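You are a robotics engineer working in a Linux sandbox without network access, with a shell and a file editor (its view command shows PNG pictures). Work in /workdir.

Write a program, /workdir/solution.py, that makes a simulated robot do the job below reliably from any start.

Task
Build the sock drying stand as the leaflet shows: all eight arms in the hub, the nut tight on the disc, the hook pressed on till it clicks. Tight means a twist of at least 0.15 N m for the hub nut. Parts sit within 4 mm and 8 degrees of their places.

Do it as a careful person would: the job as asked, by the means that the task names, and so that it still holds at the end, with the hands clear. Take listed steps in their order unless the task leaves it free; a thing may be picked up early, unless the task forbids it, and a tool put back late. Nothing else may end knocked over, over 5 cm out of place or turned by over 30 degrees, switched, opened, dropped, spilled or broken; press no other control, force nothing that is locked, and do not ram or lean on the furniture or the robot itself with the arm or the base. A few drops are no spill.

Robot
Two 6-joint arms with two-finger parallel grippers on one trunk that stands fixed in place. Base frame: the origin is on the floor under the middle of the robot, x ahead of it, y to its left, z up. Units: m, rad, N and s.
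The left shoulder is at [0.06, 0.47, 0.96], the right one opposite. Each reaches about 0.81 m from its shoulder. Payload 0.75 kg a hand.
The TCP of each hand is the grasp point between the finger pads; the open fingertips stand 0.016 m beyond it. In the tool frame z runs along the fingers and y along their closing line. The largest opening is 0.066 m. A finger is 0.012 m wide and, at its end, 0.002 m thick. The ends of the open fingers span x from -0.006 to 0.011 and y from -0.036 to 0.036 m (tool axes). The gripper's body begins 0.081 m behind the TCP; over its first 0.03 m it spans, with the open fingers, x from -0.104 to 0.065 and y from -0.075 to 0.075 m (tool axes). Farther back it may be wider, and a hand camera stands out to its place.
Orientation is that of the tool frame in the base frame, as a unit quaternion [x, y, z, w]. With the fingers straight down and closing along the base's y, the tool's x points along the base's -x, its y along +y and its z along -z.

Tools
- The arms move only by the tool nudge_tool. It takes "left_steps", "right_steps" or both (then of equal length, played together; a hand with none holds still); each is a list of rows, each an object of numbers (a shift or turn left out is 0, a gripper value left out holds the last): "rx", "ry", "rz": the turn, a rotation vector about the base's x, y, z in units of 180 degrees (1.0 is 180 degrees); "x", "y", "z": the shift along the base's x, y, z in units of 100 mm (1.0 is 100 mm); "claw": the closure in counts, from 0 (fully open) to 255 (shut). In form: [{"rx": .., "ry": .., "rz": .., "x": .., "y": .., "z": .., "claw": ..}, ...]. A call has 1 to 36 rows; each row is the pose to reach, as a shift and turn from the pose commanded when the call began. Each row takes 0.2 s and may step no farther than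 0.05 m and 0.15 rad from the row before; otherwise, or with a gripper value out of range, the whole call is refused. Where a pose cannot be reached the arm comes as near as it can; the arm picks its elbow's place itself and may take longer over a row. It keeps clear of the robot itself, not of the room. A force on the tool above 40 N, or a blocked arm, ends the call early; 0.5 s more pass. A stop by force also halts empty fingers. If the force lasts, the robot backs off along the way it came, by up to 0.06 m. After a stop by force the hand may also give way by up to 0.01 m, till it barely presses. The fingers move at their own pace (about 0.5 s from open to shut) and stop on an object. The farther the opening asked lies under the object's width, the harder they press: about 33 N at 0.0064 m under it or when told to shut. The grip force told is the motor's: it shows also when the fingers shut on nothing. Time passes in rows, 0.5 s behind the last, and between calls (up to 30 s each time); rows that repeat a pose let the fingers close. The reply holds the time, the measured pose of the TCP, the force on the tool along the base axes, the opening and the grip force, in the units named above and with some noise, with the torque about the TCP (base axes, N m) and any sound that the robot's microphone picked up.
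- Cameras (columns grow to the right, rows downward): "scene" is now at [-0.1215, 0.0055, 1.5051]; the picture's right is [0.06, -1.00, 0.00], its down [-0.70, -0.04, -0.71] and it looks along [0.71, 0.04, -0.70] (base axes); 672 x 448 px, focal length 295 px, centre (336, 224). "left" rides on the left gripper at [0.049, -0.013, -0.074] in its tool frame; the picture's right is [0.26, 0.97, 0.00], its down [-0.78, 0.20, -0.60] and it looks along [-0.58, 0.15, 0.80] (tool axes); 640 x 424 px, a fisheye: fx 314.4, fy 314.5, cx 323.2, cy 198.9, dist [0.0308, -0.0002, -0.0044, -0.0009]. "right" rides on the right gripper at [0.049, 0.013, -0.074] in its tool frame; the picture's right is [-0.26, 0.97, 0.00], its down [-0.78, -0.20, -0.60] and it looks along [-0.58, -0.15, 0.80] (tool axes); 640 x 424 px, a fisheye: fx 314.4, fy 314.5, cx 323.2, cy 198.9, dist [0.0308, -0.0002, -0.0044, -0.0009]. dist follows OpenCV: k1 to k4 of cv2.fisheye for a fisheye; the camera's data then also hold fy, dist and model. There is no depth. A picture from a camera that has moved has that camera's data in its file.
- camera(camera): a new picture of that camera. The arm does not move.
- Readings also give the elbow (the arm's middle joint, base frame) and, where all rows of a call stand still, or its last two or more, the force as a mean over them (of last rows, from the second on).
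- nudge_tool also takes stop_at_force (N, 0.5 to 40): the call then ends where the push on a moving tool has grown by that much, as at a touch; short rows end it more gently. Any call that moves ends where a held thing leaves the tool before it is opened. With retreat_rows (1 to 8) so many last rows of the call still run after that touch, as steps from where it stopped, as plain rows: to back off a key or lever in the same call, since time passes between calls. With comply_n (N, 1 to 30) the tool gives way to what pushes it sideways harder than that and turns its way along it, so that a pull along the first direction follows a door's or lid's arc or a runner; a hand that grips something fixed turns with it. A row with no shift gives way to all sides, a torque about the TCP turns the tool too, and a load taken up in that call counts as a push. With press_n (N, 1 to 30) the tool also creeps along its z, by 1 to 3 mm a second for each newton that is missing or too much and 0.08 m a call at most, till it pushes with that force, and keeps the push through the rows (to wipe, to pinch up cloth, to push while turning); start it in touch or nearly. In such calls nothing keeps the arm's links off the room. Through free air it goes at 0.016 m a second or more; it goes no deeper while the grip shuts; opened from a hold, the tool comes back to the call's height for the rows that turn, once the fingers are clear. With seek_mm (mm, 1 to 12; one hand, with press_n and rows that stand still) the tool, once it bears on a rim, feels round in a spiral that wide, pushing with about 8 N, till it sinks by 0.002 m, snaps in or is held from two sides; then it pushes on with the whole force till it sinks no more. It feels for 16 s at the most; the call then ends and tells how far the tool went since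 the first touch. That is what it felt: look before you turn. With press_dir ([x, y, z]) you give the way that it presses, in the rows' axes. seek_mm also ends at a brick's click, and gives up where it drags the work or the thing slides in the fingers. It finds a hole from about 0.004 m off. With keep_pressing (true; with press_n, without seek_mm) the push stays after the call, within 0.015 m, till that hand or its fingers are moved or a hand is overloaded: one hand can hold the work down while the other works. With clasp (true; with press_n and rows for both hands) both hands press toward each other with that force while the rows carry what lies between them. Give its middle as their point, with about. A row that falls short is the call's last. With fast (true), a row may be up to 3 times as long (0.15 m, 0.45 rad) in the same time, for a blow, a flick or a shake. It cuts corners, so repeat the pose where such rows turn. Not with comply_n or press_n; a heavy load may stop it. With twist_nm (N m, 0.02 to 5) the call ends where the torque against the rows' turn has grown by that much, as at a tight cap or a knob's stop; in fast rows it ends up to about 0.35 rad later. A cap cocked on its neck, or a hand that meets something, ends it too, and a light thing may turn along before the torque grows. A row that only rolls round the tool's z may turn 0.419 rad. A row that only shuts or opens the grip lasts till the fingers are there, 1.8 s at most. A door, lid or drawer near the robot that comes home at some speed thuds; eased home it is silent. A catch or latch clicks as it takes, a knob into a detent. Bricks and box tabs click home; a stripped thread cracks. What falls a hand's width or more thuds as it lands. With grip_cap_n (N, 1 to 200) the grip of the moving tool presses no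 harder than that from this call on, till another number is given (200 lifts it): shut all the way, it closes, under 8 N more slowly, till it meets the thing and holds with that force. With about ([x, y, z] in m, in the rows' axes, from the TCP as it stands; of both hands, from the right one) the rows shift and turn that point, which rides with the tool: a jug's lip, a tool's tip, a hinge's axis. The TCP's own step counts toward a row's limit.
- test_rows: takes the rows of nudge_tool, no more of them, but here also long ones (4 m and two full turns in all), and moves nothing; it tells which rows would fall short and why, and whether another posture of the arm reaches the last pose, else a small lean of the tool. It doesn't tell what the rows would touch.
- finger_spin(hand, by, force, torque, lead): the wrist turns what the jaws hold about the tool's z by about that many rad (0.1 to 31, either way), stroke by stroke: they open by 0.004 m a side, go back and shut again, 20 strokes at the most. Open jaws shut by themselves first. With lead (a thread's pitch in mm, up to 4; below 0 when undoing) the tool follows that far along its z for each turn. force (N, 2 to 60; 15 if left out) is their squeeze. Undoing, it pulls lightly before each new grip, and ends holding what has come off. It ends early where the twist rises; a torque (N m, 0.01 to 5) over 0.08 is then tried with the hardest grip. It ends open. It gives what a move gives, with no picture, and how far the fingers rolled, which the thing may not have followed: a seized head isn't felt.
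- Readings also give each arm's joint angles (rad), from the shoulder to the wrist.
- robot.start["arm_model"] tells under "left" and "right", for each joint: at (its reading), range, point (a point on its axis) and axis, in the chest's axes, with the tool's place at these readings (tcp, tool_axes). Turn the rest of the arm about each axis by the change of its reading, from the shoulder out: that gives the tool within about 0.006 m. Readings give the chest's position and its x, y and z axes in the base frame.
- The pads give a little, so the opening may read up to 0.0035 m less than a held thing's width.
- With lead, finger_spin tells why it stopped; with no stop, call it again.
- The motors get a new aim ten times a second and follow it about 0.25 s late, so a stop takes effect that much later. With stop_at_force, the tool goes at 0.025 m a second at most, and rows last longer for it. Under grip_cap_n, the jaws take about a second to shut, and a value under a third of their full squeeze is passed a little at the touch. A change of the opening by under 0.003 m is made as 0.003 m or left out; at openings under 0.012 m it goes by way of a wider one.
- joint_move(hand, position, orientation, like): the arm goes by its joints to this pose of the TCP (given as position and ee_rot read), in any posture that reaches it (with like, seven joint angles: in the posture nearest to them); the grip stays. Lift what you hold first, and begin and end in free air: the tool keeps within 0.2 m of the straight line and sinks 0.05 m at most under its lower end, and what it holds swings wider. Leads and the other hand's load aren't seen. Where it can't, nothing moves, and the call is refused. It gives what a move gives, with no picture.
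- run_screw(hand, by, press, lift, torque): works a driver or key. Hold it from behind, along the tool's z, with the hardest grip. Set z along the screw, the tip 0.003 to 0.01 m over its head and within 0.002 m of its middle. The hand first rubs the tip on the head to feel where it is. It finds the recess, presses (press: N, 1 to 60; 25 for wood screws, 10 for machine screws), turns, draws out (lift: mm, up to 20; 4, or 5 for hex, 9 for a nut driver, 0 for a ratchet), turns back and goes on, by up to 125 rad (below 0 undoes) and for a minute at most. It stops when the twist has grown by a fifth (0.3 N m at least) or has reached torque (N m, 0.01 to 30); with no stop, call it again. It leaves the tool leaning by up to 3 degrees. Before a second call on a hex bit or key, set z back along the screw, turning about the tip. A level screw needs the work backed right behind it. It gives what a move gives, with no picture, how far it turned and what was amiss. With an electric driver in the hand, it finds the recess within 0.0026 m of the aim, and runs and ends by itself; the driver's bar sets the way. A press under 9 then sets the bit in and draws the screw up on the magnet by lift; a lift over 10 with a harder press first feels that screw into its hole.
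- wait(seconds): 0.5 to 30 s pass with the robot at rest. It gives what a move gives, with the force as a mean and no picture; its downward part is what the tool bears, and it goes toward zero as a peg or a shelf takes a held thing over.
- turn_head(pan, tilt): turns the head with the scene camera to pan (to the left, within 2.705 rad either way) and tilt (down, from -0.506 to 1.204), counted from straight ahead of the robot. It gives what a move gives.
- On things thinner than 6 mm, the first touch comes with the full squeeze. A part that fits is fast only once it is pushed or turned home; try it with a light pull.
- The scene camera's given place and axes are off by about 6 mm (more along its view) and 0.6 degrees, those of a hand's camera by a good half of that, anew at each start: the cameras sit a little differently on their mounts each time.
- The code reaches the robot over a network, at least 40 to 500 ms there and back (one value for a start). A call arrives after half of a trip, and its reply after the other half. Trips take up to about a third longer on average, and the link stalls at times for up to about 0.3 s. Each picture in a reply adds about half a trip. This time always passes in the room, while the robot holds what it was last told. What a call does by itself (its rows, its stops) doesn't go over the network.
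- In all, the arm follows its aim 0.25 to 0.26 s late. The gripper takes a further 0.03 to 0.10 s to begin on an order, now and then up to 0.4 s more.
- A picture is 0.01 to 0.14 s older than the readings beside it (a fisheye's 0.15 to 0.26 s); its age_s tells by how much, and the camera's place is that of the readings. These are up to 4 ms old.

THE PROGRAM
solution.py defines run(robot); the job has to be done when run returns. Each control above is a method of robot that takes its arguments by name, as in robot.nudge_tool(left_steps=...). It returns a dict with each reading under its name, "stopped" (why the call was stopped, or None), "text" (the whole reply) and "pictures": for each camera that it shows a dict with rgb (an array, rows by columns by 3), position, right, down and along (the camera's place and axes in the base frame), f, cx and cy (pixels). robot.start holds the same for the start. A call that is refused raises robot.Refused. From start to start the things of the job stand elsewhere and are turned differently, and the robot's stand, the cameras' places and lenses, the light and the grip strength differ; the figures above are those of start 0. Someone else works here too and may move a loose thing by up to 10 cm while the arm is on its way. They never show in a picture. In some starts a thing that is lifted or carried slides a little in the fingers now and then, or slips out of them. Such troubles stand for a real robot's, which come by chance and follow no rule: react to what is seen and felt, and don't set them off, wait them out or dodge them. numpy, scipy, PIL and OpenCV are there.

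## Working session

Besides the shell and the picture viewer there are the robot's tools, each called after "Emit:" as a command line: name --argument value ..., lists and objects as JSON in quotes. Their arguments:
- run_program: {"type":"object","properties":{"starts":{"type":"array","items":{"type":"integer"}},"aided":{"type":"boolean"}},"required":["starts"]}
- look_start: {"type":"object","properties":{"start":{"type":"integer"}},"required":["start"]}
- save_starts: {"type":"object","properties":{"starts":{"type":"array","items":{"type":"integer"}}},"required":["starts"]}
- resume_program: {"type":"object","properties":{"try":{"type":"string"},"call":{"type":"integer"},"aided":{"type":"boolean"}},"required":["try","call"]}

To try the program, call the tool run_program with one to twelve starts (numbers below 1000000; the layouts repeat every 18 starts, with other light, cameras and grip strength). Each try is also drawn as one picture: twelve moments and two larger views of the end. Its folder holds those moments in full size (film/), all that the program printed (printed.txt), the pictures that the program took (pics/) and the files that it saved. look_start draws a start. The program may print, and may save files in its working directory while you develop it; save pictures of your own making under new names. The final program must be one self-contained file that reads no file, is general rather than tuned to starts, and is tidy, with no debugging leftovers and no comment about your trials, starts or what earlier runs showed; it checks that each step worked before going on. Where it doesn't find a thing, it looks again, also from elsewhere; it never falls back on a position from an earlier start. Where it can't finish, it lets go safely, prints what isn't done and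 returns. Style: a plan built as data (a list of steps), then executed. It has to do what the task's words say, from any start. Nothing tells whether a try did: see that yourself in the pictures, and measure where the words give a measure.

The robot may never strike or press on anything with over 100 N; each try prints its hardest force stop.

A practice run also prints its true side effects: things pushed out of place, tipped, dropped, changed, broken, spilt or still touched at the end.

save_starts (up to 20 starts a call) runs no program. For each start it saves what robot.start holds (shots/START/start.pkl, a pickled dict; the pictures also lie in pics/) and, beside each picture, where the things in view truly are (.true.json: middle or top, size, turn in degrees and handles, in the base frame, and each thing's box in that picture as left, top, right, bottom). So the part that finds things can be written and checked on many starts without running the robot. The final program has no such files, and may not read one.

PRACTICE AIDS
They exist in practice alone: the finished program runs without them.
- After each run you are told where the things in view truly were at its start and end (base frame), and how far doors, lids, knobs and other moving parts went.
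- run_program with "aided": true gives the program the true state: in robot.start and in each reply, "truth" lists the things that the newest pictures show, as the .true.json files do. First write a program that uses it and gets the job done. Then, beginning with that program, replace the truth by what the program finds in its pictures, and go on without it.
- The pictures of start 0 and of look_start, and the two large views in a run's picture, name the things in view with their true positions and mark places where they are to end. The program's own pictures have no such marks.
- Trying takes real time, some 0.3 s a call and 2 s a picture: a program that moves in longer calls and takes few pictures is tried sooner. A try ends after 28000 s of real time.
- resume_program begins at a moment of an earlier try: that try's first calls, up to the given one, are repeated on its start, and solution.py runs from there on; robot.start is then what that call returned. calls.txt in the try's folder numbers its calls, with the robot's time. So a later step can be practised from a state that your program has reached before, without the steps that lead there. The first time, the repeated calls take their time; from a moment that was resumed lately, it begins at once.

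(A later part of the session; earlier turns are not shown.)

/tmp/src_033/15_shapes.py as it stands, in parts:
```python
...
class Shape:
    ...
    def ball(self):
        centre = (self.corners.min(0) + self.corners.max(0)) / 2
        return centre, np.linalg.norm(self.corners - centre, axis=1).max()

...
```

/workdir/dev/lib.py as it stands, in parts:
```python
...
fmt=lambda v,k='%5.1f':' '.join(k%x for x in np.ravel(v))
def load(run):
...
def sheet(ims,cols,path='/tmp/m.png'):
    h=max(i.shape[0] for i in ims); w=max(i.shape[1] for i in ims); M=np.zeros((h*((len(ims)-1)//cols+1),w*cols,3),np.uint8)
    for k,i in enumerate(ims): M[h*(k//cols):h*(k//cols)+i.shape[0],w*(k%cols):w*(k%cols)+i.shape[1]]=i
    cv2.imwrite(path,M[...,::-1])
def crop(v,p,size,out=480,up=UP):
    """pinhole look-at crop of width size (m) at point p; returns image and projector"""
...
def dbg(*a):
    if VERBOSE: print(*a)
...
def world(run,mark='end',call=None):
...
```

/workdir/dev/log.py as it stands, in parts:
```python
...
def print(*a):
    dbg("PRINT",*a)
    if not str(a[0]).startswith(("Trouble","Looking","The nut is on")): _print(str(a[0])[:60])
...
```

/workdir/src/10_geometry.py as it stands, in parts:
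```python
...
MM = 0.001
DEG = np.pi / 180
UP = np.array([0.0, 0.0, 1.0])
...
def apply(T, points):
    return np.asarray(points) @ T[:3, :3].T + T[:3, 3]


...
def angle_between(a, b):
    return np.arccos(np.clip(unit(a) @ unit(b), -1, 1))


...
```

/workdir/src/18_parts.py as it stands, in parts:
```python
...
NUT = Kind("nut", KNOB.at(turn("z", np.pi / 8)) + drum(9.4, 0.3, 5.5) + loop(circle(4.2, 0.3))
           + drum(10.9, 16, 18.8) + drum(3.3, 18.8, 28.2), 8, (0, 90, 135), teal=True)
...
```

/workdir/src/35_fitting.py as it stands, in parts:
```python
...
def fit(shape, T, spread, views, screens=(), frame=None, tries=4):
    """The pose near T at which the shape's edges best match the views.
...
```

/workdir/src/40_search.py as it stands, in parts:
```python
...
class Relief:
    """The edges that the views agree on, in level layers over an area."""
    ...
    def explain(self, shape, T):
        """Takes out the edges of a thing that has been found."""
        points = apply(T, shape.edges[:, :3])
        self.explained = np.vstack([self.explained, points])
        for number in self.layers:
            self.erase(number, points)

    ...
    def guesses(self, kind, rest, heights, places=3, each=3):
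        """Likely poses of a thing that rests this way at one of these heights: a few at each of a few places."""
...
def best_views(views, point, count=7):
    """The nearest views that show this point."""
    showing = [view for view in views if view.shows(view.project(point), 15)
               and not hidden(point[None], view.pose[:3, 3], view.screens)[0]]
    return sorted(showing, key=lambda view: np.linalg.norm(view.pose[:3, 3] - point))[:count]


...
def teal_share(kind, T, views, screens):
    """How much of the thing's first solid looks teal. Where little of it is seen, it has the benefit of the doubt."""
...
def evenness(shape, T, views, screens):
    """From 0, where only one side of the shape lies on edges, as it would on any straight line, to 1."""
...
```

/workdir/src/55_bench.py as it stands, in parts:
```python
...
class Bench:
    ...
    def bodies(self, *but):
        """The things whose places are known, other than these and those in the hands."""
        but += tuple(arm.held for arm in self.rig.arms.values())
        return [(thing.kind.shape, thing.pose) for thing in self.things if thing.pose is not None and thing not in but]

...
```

View /tmp/m.png

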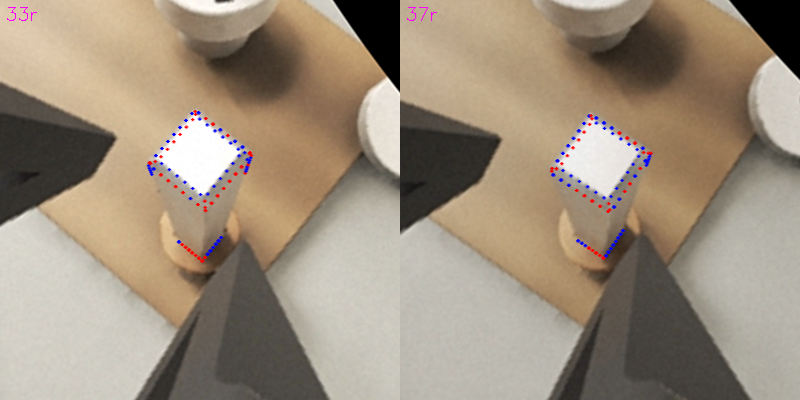

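```bash
cd /workdir && python3 - <<'E'
import glob,re,collections
d=collections.defaultdict(list)
for p in sorted(glob.glob('runs/03[1-9]*/dbg.txt')):
    T=open(p).read()
    for m in re.finditer(r'grasp (\w+) \w+ lean (\d+) x up (\S+).*?refit \1 m (\S+)',T,re.S):
        d[m[1],-int(m[2]) if float(m[3])>0 else int(m[2])].append(float(m[4]))
for kind in ('pole','hub','arm','disc','nut','hook','foot'): print(kind,' '.join(f'{l}:{min(v):.2f}({len(v)})' for (k,l),v in sorted(d.items()) if k==kind))
E
cat > dev/t53.py <<'E'
exec(open('/workdir/dev/lib.py').read())
run='039_start63'; L,V,D=load(run); w=world(run,'find'); b=w.bench; true=np.array([0.654,-0.327,0.76])
relief=Relief(V[:31])
for shape, T in b.bodies() + [(b.table_edge, np.eye(4))]: relief.explain(shape, T)
sc=[(s,T,-0.5*MM) for s,T in b.bodies()]
for rest in NUT.rests:
    for T in relief.guesses(NUT,rest,b.height+8*MM*np.arange(2)):
        m=apply(T,NUT.shape.ball[0]); views=best_views(V[:31],m); f=fit(NUT.shape,T,[3*MM]*3+[.1,.1,.25],views,sc,tries=3)
        print('%.0f'%(angle_between(T[:3,2],UP)/DEG),fmt((m-true)*1e3,'%.0f'),'m %.2f s %.0f ev %.2f teal %.2f'%(f.merit,f.support,evenness(NUT.shape,f.pose,views,sc),teal_share(NUT,f.pose,views,sc)))
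sheet([crop(v,true,0.12,240)[0] for v in best_views(V[:31],true)],7)
E
python3 dev/t53.py
```

```text
pole -120:0.41(1) -80:0.49(2) -60:0.50(1) -50:0.41(3) -40:0.37(10) -30:0.14(10) -20:0.44(2) 10:0.32(15) 30:0.44(4) 40:0.51(1) 70:0.71(1)
hub -90:0.42(1) -50:0.50(5) -40:0.50(15) -30:0.59(24)
arm -25:0.56(6) -20:0.50(12) -15:0.45(25) -10:0.48(79) -5:0.47(47) 0:0.53(4) 5:0.53(14) 10:0.48(22) 15:0.29(92) 20:0.43(34) 25:0.40(15) 30:0.44(6) 35:0.46(4)
disc -35:0.48(1) -30:0.74(12) -25:0.76(8) -20:0.70(13) -10:0.69(1) 10:0.76(1) 20:0.55(2) 35:0.59(1) 40:0.56(2) 45:0.59(1)
nut -30:0.45(6) -20:0.37(9) -7:0.40(1) -6:0.38(1) -4:0.49(1) -2:0.39(17) -1:0.43(4) 0:0.44(2) 1:0.39(1) 2:0.39(10) 3:0.41(2) 4:0.48(1) 5:0.53(1) 6:0.38(1) 7:0.38(5) 10:0.43(3) 20:0.32(15) 30:0.46(10) 40:0.49(2)
hook -90:0.58(4) -60:0.56(2) -50:0.35(3) -20:0.40(16) -5:0.54(1) 5:0.55(3) 15:0.52(4) 20:0.41(10) 50:0.48(7) 60:0.44(28) 70:0.62(9) 90:0.69(4)
foot -40:0.59(3) 40:0.43(15) 50:0.49(41) 60:0.71(1)
0 -456 267 -0 m 0.09 s 23 ev 0.70 teal 0.02
0 -456 264 -0 m 0.08 s 24 ev 0.76 teal 0.02
0 -456 264 -0 m 0.09 s 25 ev 0.76 teal 0.02
0 3 0 -0 m 0.37 s 77 ev 0.81 teal 0.97
0 -453 348 -0 m 0.06 s 17 ev 0.75 teal 0.02
0 -453 348 -0 m 0.08 s 21 ev 0.79 teal 0.02
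0 3 0 -0 m 0.40 s 83 ev 0.83 teal 0.99
0 -453 348 8 m 0.08 s 20 ev 0.75 teal 0.02
0 3 0 -0 m 0.40 s 84 ev 0.83 teal 0.98
90 -480 282 9 m 0.13 s 30 ev 0.55 teal 0.02
90 -126 669 1 m 0.16 s 21 ev 0.76 teal 0.34
90 -471 276 9 m 0.11 s 24 ev 0.72 teal 0.02
90 -198 597 9 m 0.17 s 17 ev 0.79 teal 0.17
90 -117 663 1 m 0.20 s 28 ev 0.75 teal 0.27
135 27 162 -2 m 0.14 s 34 ev 0.58 teal 0.01
135 24 186 -2 m 0.23 s 55 ev 0.35 teal 0.01
135 30 129 -2 m 0.14 s 33 ev 0.87 teal 0.01
```

View /tmp/m.png

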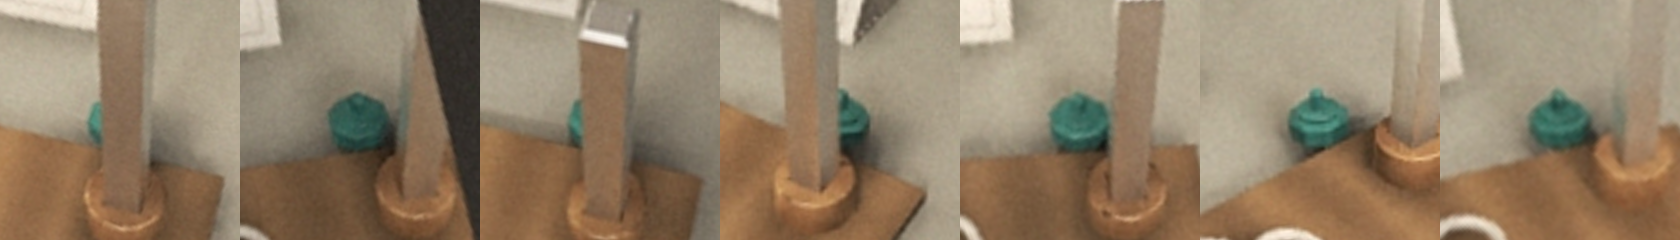

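```bash
cd /workdir && wc -l src/* && cat build.sh
```

```text
   128 src/10_geometry.py
   153 src/15_shapes.py
    72 src/18_parts.py
    59 src/20_pictures.py
    90 src/30_calibration.py
   153 src/35_fitting.py
   228 src/40_search.py
   282 src/50_robot.py
   193 src/55_bench.py
   204 src/60_moves.py
   318 src/65_handling.py
   389 src/70_building.py
    40 src/90_plan.py
  2309 total
#!/bin/sh
cd /workdir
if [ -n "$1" ]; then cat src/*.py dev/log.py "$@" > solution.py; else cat src/*.py | grep -v '^ *dbg(' > solution.py; fi
python3 -m py_compile solution.py
```

```bash
cd /workdir && cat src/55_bench* src/65_handling*
```

```text
# ---------------------------------------------------------------- what stands where

FOUND, SURE = 0.3, 0.45


@dataclasses.dataclass(eq=False)
class Thing:
    """A thing and its pose, if that is known. Its holder is the foot, the rack or the board that it is stuck in."""
    kind: Kind
    pose: np.ndarray = None
    last_pose: np.ndarray = None
    holder: Kind = None

    @property
    def middle(self):
        return apply(self.pose, self.kind.shape.ball[0])

    @property
    def fitted(self):
        return self.holder is FOOT

    def lose(self):
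        self.last_pose, self.pose, self.holder = self.pose, None, None


class Bench:
    """The table, the things on it, and the robot's own fixed parts."""

    def __init__(self, rig):
        self.rig = rig
        kinds = [FOOT, RACK, BOARD, LEAFLET, POLE, HUB, DISC, NUT, HOOK] + [PEG_ARM] * 8
        self.things = [Thing(kind) for kind in kinds]
        shoulders = [arm.shoulder_read for arm in rig.arms.values()]
        self.heights = shoulders[0][2, 3] - np.arange(0.15, 0.29, LAYER)
        self.height, self.rim, self.table_edge = self.heights[0], None, None
        self.fixed = [(block(-400, 118, -590, 590, -200, -125), np.mean(shoulders, 0))]
        self.fixed += [(drum(88, -125, -35) + drum(60, -35, 35), T) for T in shoulders]

    def the(self, kind):
        return next(thing for thing in self.things if thing.kind is kind)

    def bodies(self, *but):
        """The things whose places are known, other than these and those in the hands."""
        but += tuple(arm.held for arm in self.rig.arms.values())
        return [(thing.kind.shape, thing.pose) for thing in self.things if thing.pose is not None and thing not in but]

    def screens(self, but=None):
        held = [body for arm in self.rig.arms.values() if arm.held is not but for body in self.load(arm)]
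        return [(shape, T, 0.3 * MM) for shape, T in self.bodies(but) + held]

    def load(self, arm, q=None):
        return [(arm.held.kind.shape, arm.tool(q) @ arm.hold)] if arm.held else []

    def room(self, bodies, others, enough=0.03):
        """The least gap from the bodies to the others, the table and the robot's fixed parts."""
        lowest = min(apply(T, shape.corners)[:, 2].min() for shape, T in bodies)
        return clearance(bodies, others + self.fixed, min(enough, lowest - self.height))

    def inset(self, points):
        """How far inside the table's rim the points are."""
        return -np.max(points[..., :2] @ self.rim[:, :2].T + self.rim[:, 2], -1)

    def match(self, thing, at, views, spread, frame=None, wider=None):
        """The best fit of a thing near a pose, within the wider spread if that fits clearly better."""
        screens = self.screens(thing)
        found = fit(thing.kind.shape, at, spread, views, screens, frame)
        if wider is not None:
            farther = fit(thing.kind.shape, at, wider, views, screens, frame, tries=6)
            dbg('   wider', 'm %.2f s %.0f' % (farther.merit, farther.support), fmt(1e3 * between(at, farther.pose))) if farther.merit > max(0.25, 1.04 * found.merit) else 0
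            found = farther if farther.merit > 1.15 * found.merit else found
            if found.merit < FOUND + 0.05 and thing.kind is PEG_ARM:
                slid = look_alike(thing.kind, found.pose, views, screens)
                found = slid if slid.merit > 1.3 * found.merit else found
        dbg('   refit', thing.kind.name, 'm %.2f s %.0f' % (found.merit, found.support), fmt(1e3 * between(at, found.pose)), note(views, thing.kind, found))
        share = teal_share(thing.kind, found.pose, views, screens)
        return found if (share > 0.25 if thing.kind.teal else share < 0.55) else Fit(at)

    def refit(self, thing, views, spread, frame=None, wider=None):
        """Corrects a thing's pose from new views. Returns the fit, or None if the views do not show the thing there."""
        found = self.match(thing, thing.pose, views, spread, frame, wider)
        if found.merit < FOUND:
            return None
        self.move(thing, found.pose)
        return found

    def find_slide(self, pole, views, frame):
        """Finds how far the pole has slid down in the fingers. Its long edges fit at any height, so each is tried."""
        spread = [3 * MM, 0.5 * MM, 3 * MM, 0.015, 0.05, 0.015]
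        fits = [fit(POLE.shape, shift(z=-slide * MM) @ pole.pose, spread, views, self.screens(pole), frame, tries=2)
                for slide in range(0, 40, 6)]
        best = max(fits, key=lambda found: found.merit)
        dbg('   slide', fmt([f.merit for f in fits], '%.2f'))
        if best.merit > 1.06 * fits[0].merit:
            pole.pose = best.pose

    def move(self, thing, T):
        for part in self.group(thing):
            if part is not thing:
                part.pose = T @ inverse(thing.pose) @ part.pose
        thing.pose = T

    def find(self, thing, relief, least=SURE, heights=None, kind=None):
        """Seeks a thing in its holder, where it was, and wherever it may rest. Tells whether a fit has the least merit."""
        def views_of(T):
            return best_views(relief.views, apply(T, kind.shape.ball[0]))

        if thing.fitted:
            return self.find_stand(relief)
        kind, lost, options = kind or thing.kind, thing.last_pose is not None, []
        snug, loose = [1.5 * MM] * 3 + [0.02] * 3, [3 * MM, 3 * MM, 5 * MM, 0.1, 0.1, 0.05]
        for holder, T in self.holders(thing):
            found = self.match(thing, T, views_of(T), snug)
            if found.merit > (0.55 if lost else FOUND):
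                break
            options.append(found)
        else:
            if lost:
                options += [self.match(thing, T, views_of(T), snug, T, loose) for T in self.wedged(thing) + [thing.last_pose]]
            heights = self.height + 8 * MM * np.arange(2 + lost) if heights is None else heights
            options.append(search(kind, relief, heights, self.bodies(*self.group(thing))))
            holder, found = None, max(options, key=lambda option: option.merit)
            if found.merit > 0.2 and (kind.sides > 1 or kind is PEG_ARM):
                found = max(found, look_alike(kind, found.pose, views_of(found.pose), self.screens(thing)),
                            key=lambda option: option.merit * option.support)
            dbg('   search', kind.name, 'm %.2f s %.0f' % (found.merit, found.support), found.pose is not None and fmt(found.pose[:3, 3] * 1e3), '%.2f' % options[-1].merit)
            if found.merit + 0.08 * (kind is NUT) < least:
                return False
        self.move(thing, found.pose)
        thing.holder = holder
        relief.explain(thing.kind.shape, thing.pose)
        return True

    def find_stand(self, relief):
        """Seeks what has been built so far: the foot first and, if that has moved, how the whole is turned."""
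        foot, best = self.the(FOOT), Fit(None)
        whole = joined(part.kind.shape.at(inverse(foot.pose) @ part.pose) for part in self.group(foot))
        screens = [(*body, 0) for body in self.bodies(*self.group(foot))]
        spread, yaw = [3 * MM, 3 * MM, MM, 0.004, 0.004, 0.03], heading(foot.pose[:3, 0])
        for T in relief.guesses(FOOT, FOOT.rests[0], [self.height], each=1):
            views = best_views(relief.views, T[:3, 3], 4)
            place = fit(FOOT.shape, T, spread, views, screens).pose[:3, 3]
            most = 44 if np.linalg.norm((place - foot.pose[:3, 3])[:2]) > 3 * MM or len(self.group(foot)) > 3 else 2
            turns = [pose(place) @ turn("z", yaw + angle * DEG) for angle in range(-most, most + 1, 2)]
            T = ranked(whole, turns, views, screens)[0]
            best = max(best, fit(whole, T, spread, views, screens, T), key=lambda found: found.merit)
        dbg('   stand', 'm %.2f s %.0f' % (best.merit, best.support), best.pose is not None and fmt(between(foot.pose, best.pose) * 1e3))
        if best.merit > FOUND - 0.05:
            self.move(foot, best.pose)
        return best.merit > FOUND - 0.05

    def group(self, thing):
        """The thing and all that goes with it."""
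        return [part for part in self.things if part is thing or part.holder is (FOOT if thing.fitted else thing.kind)]

    def find_near(self, thing, views, spot, least):
        extent = 0.3 if thing.kind is RACK else 0.2
        relief = Relief(best_views(views, spot, 6) or views, np.array([spot[:2] - extent, spot[:2] + extent]))
        relief.on_table = self.inset(relief.cells) > -0.02
        for shape, T in self.bodies(*self.group(thing)) + [(self.table_edge, np.eye(4))]:
            relief.explain(shape, T)
        return self.find(thing, relief, least)

    def wedged(self, thing):
        """The poses in which the pole may stick in the mouth of its cup."""
        board = self.the(BOARD).pose
        return [board @ T for T in WEDGED_IN_CUP] if thing.kind is POLE and board is not None else []

    def holders(self, thing):
        """The free places of the cup or the rack that are made for this thing."""
        holder, places = {POLE: (BOARD, [CUP]), PEG_ARM: (RACK, RACK_SLOTS)}.get(thing.kind, (BOARD, []))
        if self.the(holder).pose is None:
            return []
        taken = [T[:3, 3] for shape, T in self.bodies(thing) if shape is thing.kind.shape]
        places = [self.the(holder).pose @ place for place in places]
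        return [(holder, T) for T in places if all(np.linalg.norm(T[:3, 3] - other) > 0.015 for other in taken)]

    def survey(self, views):
        """Finds the table's height and rim, and as many of the things as the views show."""
        relief, foot = Relief(views), self.the(FOOT)
        if not self.find(foot, relief, FOUND + 0.06, self.heights):
            raise Failure("the foot is not to be seen")
        self.height = foot.pose[2, 3]
        rim = relief.table_top(self.height, foot.middle)
        self.rim, self.table_edge = ConvexHull(rim).equations, loop(np.insert(rim, 2, self.height, 1) / MM)
        relief.explain(self.table_edge, np.eye(4))
        full_rack = Kind("full rack", RACK.shape + joined(PEG_ARM.shape.at(slot) for slot in RACK_SLOTS), 1)
        for kind, looks in ((RACK, full_rack), (BOARD, BOARD), (LEAFLET, LEAFLET)):
            self.find(self.the(kind), relief, FOUND + 0.06, [self.height], looks)
        self.height = np.median([T[2, 3] for _, T in self.bodies(self.the(LEAFLET))])
        for thing in self.things[9:] + self.things[4:9]:
            self.find(thing, relief)


# ---------------------------------------------------------------- taking and putting down

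@dataclasses.dataclass(eq=False)
class Grip:
    """A way to hold a thing: the tool's pose in it, the width between the pads, and how much it is disliked.

    Far off, the fingers may come at it a little askew; the thing then rights itself between them."""
    pose: np.ndarray
    width: float
    cost: float
    askew: np.ndarray = None


def grips(place, width, azimuths, leans, depth, cost, skews=(0,)):
    """Grips of a place that lies depth beyond the tool's point (mm and degrees). A lean above 0 has the camera below."""
    def tool(azimuth, lean, skew):
        return (pose(np.multiply(place, MM)) @ turn("z", azimuth * DEG) @ turn("x", skew * DEG)
                @ attitude(0, lean * DEG) @ shift(z=-depth * MM))

    return [Grip(tool(azimuth, lean, 0), width * MM, cost(lean) + (skew / 7) ** 2, tool(azimuth, lean, skew))
            for azimuth in azimuths for lean in leans for skew in skews]


SQUARE, ROUND, FLATS = range(0, 360, 90), range(0, 360, 15), range(0, 360, 45)
LEANS, SKEWS = range(-120, 121, 10), range(-14, 15, 7)
SIDELONG = [lean for lean in LEANS if abs(lean) >= 50]
GRIPS = {
    FOOT: grips((0, 0, 44), 40, ROUND, (-60, -50, -40, 40, 50, 60), 4, lambda lean: 0),
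    POLE: (grips((0, 0, 130), 16, SQUARE, LEANS, 3, lambda lean: ((lean + 25) / 90) ** 2 + (lean > 10))
           + grips((0, 0, 125), 16, SQUARE, SIDELONG, 10, lambda lean: 0.5 + ((lean + 25) / 90) ** 2)
           + grips((0, 0, 95), 16, SQUARE, SIDELONG, 12, lambda lean: 0.7 + ((lean + 25) / 90) ** 2, SKEWS)),
    HUB: grips((0, 0, 50), 58, ROUND, LEANS, 3, lambda lean: ((lean + 15) / 70) ** 2),
    PEG_ARM: grips((20, 0, 8), 8, (0,), range(-50, 51, 5), 9, lambda lean: (lean / 40) ** 2, (-9, -6, -3, 0, 3, 6, 9)),
    DISC: grips((0, 0, 6.5), 54, ROUND, range(-60, 61, 5), 12, lambda lean: (lean / 50) ** 2),
    NUT: grips((0, 0, 10), 29, FLATS, LEANS, 10, lambda lean: (lean / 50) ** 2),
    HOOK: (grips((0, 0, 12.5), 18, (90, 270), SIDELONG, 11.5, lambda lean: ((abs(lean) - 60) / 50) ** 2)
           + grips((0, 0, 12.5), 18, (90, 270), SIDELONG, 12.5, lambda lean: 3, SKEWS)
           + grips((0, 0, 11), 18, (0, 180), range(-50, 51, 10), 10, lambda lean: (lean / 50) ** 2)),
}
STAND_OFF = 0.045


def pull_out(thing):
    """How far a thing is lifted straight up when it is taken."""
    return {FOOT: 0.0, POLE: 0.055, HUB: 0.048, PEG_ARM: 0.07}.get(thing.kind, 0.03)


def jaw_gap(width):
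    """How far the fingers open to go round something of this width."""
    return min(1.3 * width + 0.01, OPEN)


class Site:
    """Poses at which a thing is to be taken or left, and what each grip of each arm costs there."""

    def __init__(self, mover, thing, poses, rise, choices, taking):
        self.mover, self.thing, self.poses, self.choices = mover, thing, poses, choices
        tools = np.array(poses) @ np.array([grip.askew if taking else grip.pose for grip in choices])[:, None]
        self.tools = np.array([tools, tools @ shift(z=-STAND_OFF), shift(z=rise) @ tools])
        low = (tools[..., 2, :3] @ PALM.corners.T).min(-1) + tools[..., 2, 3] < mover.bench.height + 6 * MM
        self.costs = np.array([arm.strain(self.tools).max(0) + np.where(low, np.inf, 0) for arm in mover.arms])
        self.checked = np.zeros(self.costs.shape, bool)

    def check(self, index):
        """Adds to a cost how tight the place is for the hand. Tells whether that had been done already."""
        if self.checked[index]:
            return True
        arm, grip, bench = self.mover.arms[index[0]], self.choices[index[1]], self.mover.bench
        others, own = bench.bodies(self.thing), [(self.thing.kind.shape, self.poses[index[2]])]
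        postures = [arm.bodies(arm.solve(T), jaw_gap(grip.width)) for T in self.tools[:, index[1], index[2]]]
        fingers = min(bench.room(bodies[:2], others, 0.004) for bodies in postures)
        rest = min([bench.room(bodies[2:4], others, clearance(bodies[:3], bodies[4:])) for bodies in postures]
                   + [clearance(postures[0][2:3], own)])
        cramped = fingers < -1.5 * MM or rest < 6 * MM
        self.costs[index] += np.inf if cramped else 0.3 * np.exp(-fingers / MM) + 3 * np.exp(-rest / 0.008)
        self.checked[index] = True
        return False


def best_carry(start, end):
    """The cheapest arm and grip that suit both sites: (cost, arm's number, grip's number, pose numbers), or None."""
    liking = np.array([grip.cost for grip in start.choices])
    while True:
        total = liking + start.costs.min(2) + end.costs.min(2)
        way = np.unravel_index(total.argmin(), total.shape)
        if not np.isfinite(total[way]):
            return None
        picks = [site.costs[way].argmin() for site in (start, end)]
        if start.check((*way, picks[0])) and end.check((*way, picks[1])):
            return total[way], *way, picks


class Handler(Mover):
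    """Takes things, carries them and puts them down."""

    def site(self, thing, poses, rise=None, choices=None, taking=False):
        rise = pull_out(thing) if rise is None else rise
        return Site(self, thing, poses, rise, choices or GRIPS[thing.kind], taking)

    def carrier(self, thing):
        return next((arm for arm in self.arms if arm.held is thing), None)

    def source(self, thing):
        return self.site(thing, [thing.pose], taking=True)

    def approach(self, arm, thing, grip):
        """Brings the open fingers round a thing, after a last look at it from just before it. Returns the pose aimed at."""
        dbg('grasp', thing.kind.name, arm.side, 'lean %.0f' % (angle_between(grip.pose[:3, 2], -UP) / DEG), 'x up %.2f' % grip.pose[2, 0], 'skew %.0f' % (angle_between(grip.pose[:3, 1], grip.askew[:3, 1]) / DEG), 'cost %.1f' % grip.cost)
        self.park(self.other(arm))
        self.travel(arm, thing.pose @ grip.askew @ shift(z=-STAND_OFF), jaw_gap(grip.width))
        turning = min(0.06, 2 * MM / thing.kind.shape.ball[1])
        spread = np.array([2.5 * MM, 2.5 * MM, 1.5 * MM, 0.012, 0.012, turning if thing.kind.sides else 0.001])
        if not self.bench.refit(thing, [self.rig.look(arm.side)], spread, wider=spread * [3, 3, 1, 1, 1, 3]):
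            thing.lose()
            raise Failure(f"the {thing.kind.name} is not where it was")
        T, tips = thing.pose @ grip.askew, (0, 0, 0.01)
        arm.glide(T @ shift(z=-0.026))
        arm.settle(T @ shift(z=-0.023), (1.5 * MM, 2.5 * MM, 0.03), tips)
        arm.glide(T @ shift(z=-0.003), 0.06)
        arm.settle(T, (1.2 * MM, 1.2 * MM, 0.03), tips, tries=2)
        return T

    def grasp(self, arm, thing, grip):
        T = self.approach(arm, thing, grip)
        arm.grip(0)
        dbg('   shut', arm.opening(), arm.reading('grip_force'), fmt(1e3 * between(T, arm.tool())))
        if not -4 * MM < arm.opening() - grip.width < 3 * MM:
            self.let_go(arm, grip.width)
            raise Failure(f"the fingers did not close on the {thing.kind.name}")
        off_centre = between(np.eye(4), inverse(T) @ arm.tool()) * [1, 0, 1, 0, 1, 0]
        arm.held, arm.hold, arm.width = thing, inverse(grip.pose @ nudged(np.eye(4), off_centre)), arm.opening()
        thing.last_pose, thing.holder = thing.pose, None

    def take(self, arm, thing, grip):
        """Grasps a thing and lifts it: straight up or, near the table's edge, away from that as far as the way is clear."""
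        self.grasp(arm, thing, grip)
        low, high = (shift(z=height) @ arm.tool() for height in (0.012, pull_out(thing)))
        edge = max(self.bench.rim, key=lambda side: side @ np.r_[thing.middle[:2], 1])
        for inward in np.arange(0.12 - self.bench.inset(thing.middle), 0.03, -0.02) if thing.kind is not PEG_ARM else ():
            way = between(low, shift(*-inward * edge[:2]) @ high)
            path = [arm.solve(nudged(low, share * way)) for share in np.linspace(0, 1, 7)]
            if all(q is not None and self.room(arm, q, arm.opening(), self.bench.bodies()) > 3 * MM for q in path):
                dbg('   inward', inward)
                arm.play(arm.aims(path), 0.08)
                return
        arm.glide(high, 0.07)

    def see_hold(self, arm, views):
        """Finds how the held thing sits in the fingers now."""
        thing, tool = arm.held, views[0].tool
        thing.pose, pads = tool @ arm.hold, tool @ shift(z=0.008)
        if thing.kind is POLE:
            self.bench.find_slide(thing, views, pads)
        snug, slid = [MM, 0.5 * MM, MM, 0.01, 0.02, 0.01], [5 * MM, 0.5 * MM, 5 * MM, 0.015, 0.14, 0.015]
        found = not arm.has_slipped() and self.bench.refit(thing, views, snug, pads, wider=slid)
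        if not found:
            arm.width = None
            raise Failure(f"the {thing.kind.name} is not to be seen in the fingers")
        arm.hold = inverse(tool) @ thing.pose
        return found

    def let_go(self, arm, width=None):
        """Opens the fingers without strain on what they hold, and draws them back."""
        if arm.held:
            arm.held.pose = arm.tool() @ arm.hold
        gap = jaw_gap(width or arm.opening())
        arm.held = None
        arm.relax(gap)
        self.back_off(arm, -STAND_OFF * arm.tool()[:3, 2])

    @staticmethod
    def back_off(arm, way):
        """Moves the tool straight along this way, as far as the arm reaches."""
        tool = arm.tool()
        arm.glide(next((T for T in (pose(share * way) @ tool for share in (1, 0.7, 0.45)) if arm.solve(T) is not None), tool))

    def free_spots(self, thing, radius, overhang=0.0):
        """Places of the table at which a disc of this radius lies clear of the rest, with the gap that is left."""
        bench = self.bench
        spots = np.array([(x, y, bench.height) for x in np.arange(0.24, 0.7, 0.005) for y in np.arange(-0.6, 0.6, 0.005)])
        gaps = bench.inset(spots) + overhang
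        for shape, T in bench.bodies(thing):
            gaps = np.minimum(gaps, footprint_gap(shape, T, spots))
        return spots[gaps > radius], gaps[gaps > radius] - radius

    def choose_top(self, pole, end):
        """The pole's ends are alike. Its top is the one by which it is best carried to the site, or else best taken."""
        def costs(T):
            start = self.site(pole, [T], taking=True)
            return [carry[0] if carry else np.inf for carry in (best_carry(start, end), best_carry(start, start))]

        pole.pose = min((pole.pose, pole.pose @ END_FOR_END), key=costs)

    def fetch(self, thing, goals, rise):
        """Takes a thing so that it can be brought to one of the goals, by way of the table if need be."""
        for _ in range(3):
            if thing.pose is None:
                self.seek(thing)
            end = self.site(thing, goals, rise)
            if thing.kind is POLE:
                self.choose_top(thing, end)
            start = self.source(thing)
            direct = best_carry(start, end)
            dbg('fetch', thing.kind.name, direct)
            relay = None if direct and direct[0] < 3 else self.best_relay(thing, end)
            if direct and (not relay or direct[0] < relay[0] + 2):
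                self.take(self.arms[direct[1]], thing, start.choices[direct[2]])
                return self.arms[direct[1]]
            if not relay:
                break
            _, arm, grip, rest = relay
            self.take(arm, thing, grip)
            self.put_down(arm, rest)
        thing.lose()
        raise Failure(f"no grip brings the {thing.kind.name} to its place")

    def resting_poses(self, thing):
        """Poses in which a thing may be left for a while: away from tall things, handy for both arms or for one."""
        if thing.kind is PEG_ARM:
            return [T for _, T in self.bench.holders(thing)]
        spots, gaps = self.free_spots(thing, thing.kind.shape.ball[1] + 0.012)
        awkward, chosen = -np.minimum(gaps, 0.05), []
        for shape, T in self.bench.bodies(thing):
            if apply(T, shape.corners)[:, 2].max() > self.bench.height + 0.08:
                awkward = np.maximum(awkward, 0.2 - 2 * footprint_gap(shape, T, spots))
        reaches = [np.abs(np.linalg.norm((spots - arm.shoulder[:3, 3])[:, :2], axis=1) - 0.4) for arm in self.arms]
        for count, reach in zip((4, 6, 8), (np.maximum(*reaches), *reaches)):
            for spot in spots[np.argsort(reach + awkward)]:
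                if len(chosen) < count and all(np.linalg.norm(spot - other) > 0.06 for other in chosen):
                    chosen.append(spot)
        rests = {POLE: POLE.rests[1:2], HOOK: HOOK.rests[:2], NUT: NUT.rests[:2]}.get(thing.kind, thing.kind.rests[:1])
        return [pose(spot) @ turn("z", yaw * DEG) @ rest for spot in chosen for yaw in range(0, 360, 20) for rest in rests]

    def best_relay(self, thing, end):
        """The best way to put a thing down so that it can be taken anew for the site: (cost, arm, grip, pose)."""
        start, rests = self.source(thing), self.resting_poses(thing)
        leave = retake = self.site(thing, rests)
        while True:
            legs = [(np.array([grip.cost for grip in far.choices]) + far.costs.min(2))[..., None] + near.costs
                    for near, far in ((leave, start), (retake, end))]
            total = sum(leg.min((0, 1)) for leg in legs)
            k = total.argmin()
            if not np.isfinite(total[k]):
                return None
            first, second = (np.unravel_index(leg[..., k].argmin(), leg.shape[:2]) for leg in legs)
            if (start.check((*first, 0)) and end.check((*second, end.costs[second].argmin()))
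                    and leave.check((*first, k)) and retake.check((*second, k))):
                dbg('relay', total[k], first, second, fmt(rests[k][:3, 3] * 1e3))
                return total[k], self.arms[first[0]], start.choices[first[1]], rests[k]

    def put_down(self, arm, rest):
        self.park(self.other(arm))
        self.travel(arm, shift(z=pull_out(arm.held)) @ rest @ inverse(arm.hold))
        with contextlib.suppress(Failure):
            self.see_hold(arm, [self.rig.look(arm.side)])
        T = rest @ inverse(arm.hold)
        arm.glide(shift(z=0.02) @ T)
        arm.settle(shift(z=0.02) @ T, (MM, 2 * MM, 0.03))
        arm.glide(shift(z=-0.003) @ T, 0.03)
        self.let_go(arm)

    def lay_aside(self, arm):
        """Puts the held thing down in a free place or where it was taken, whichever suits its hold best."""
        rests = self.resting_poses(arm.held) + [arm.held.last_pose]
        try:
            self.put_down(arm, rests[self.best_place(arm, rests)])
        except Failure:
            arm.width = None
            raise

    def best_place(self, arm, poses, rise=None):
        """The number of the pose to which the held thing is brought most easily."""
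        site = self.site(arm.held, poses, rise, [Grip(inverse(arm.hold), arm.opening(), 0)])
        site.costs[self.arms.index(self.other(arm))] = np.inf
        carry = best_carry(site, site)
        if not carry:
            raise Failure(f"the {arm.held.kind.name} cannot be placed as it is held")
        return carry[3][0]

    def give_up(self, arm):
        """Gives up a thing that has slipped. If it still hangs in the fingers, it is set down by feel where it was taken."""
        thing, tool = arm.held, arm.tool()
        thing.pose = tool @ arm.hold
        if arm.opening() > 2 * MM:
            slide = max(apply(thing.pose, thing.kind.shape.corners)[:, 2].max() - tool[2, 3], 0) + 0.005
            arm.hold = inverse(tool) @ shift(z=-slide) @ thing.pose
            self.travel(arm, shift(z=pull_out(thing)) @ thing.last_pose @ inverse(arm.hold))
            arm.sink(pull_out(thing) + slide + 0.005)
            self.let_go(arm)
        arm.held = None
        thing.lose()

    def clear_hands(self):
        self.recover(empty_handed=True)
        for arm in self.arms:
            self.park(arm)

    def recover(self, empty_handed):
        """After a failure: frees the hands from where they are, and notes what has slipped out of them."""
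        for arm in self.arms:
            if not arm.in_step:
                arm.jump(arm.joints())
            if arm.held:
                arm.grip(0)
            if arm.has_slipped():
                print(f"The {arm.held.kind.name} has slipped.")
                self.give_up(arm)
            hand = arm.bodies()[:4] + self.bench.load(arm)
            if self.bench.room(hand, self.bench.bodies()) < 0.01 < clearance(hand, self.bench.fixed):
                with contextlib.suppress(Failure):
                    if arm.held:
                        self.back_off(arm, 0.06 * UP)
                    else:
                        self.let_go(arm)
            if arm.held and empty_handed:
                self.lay_aside(arm)
```

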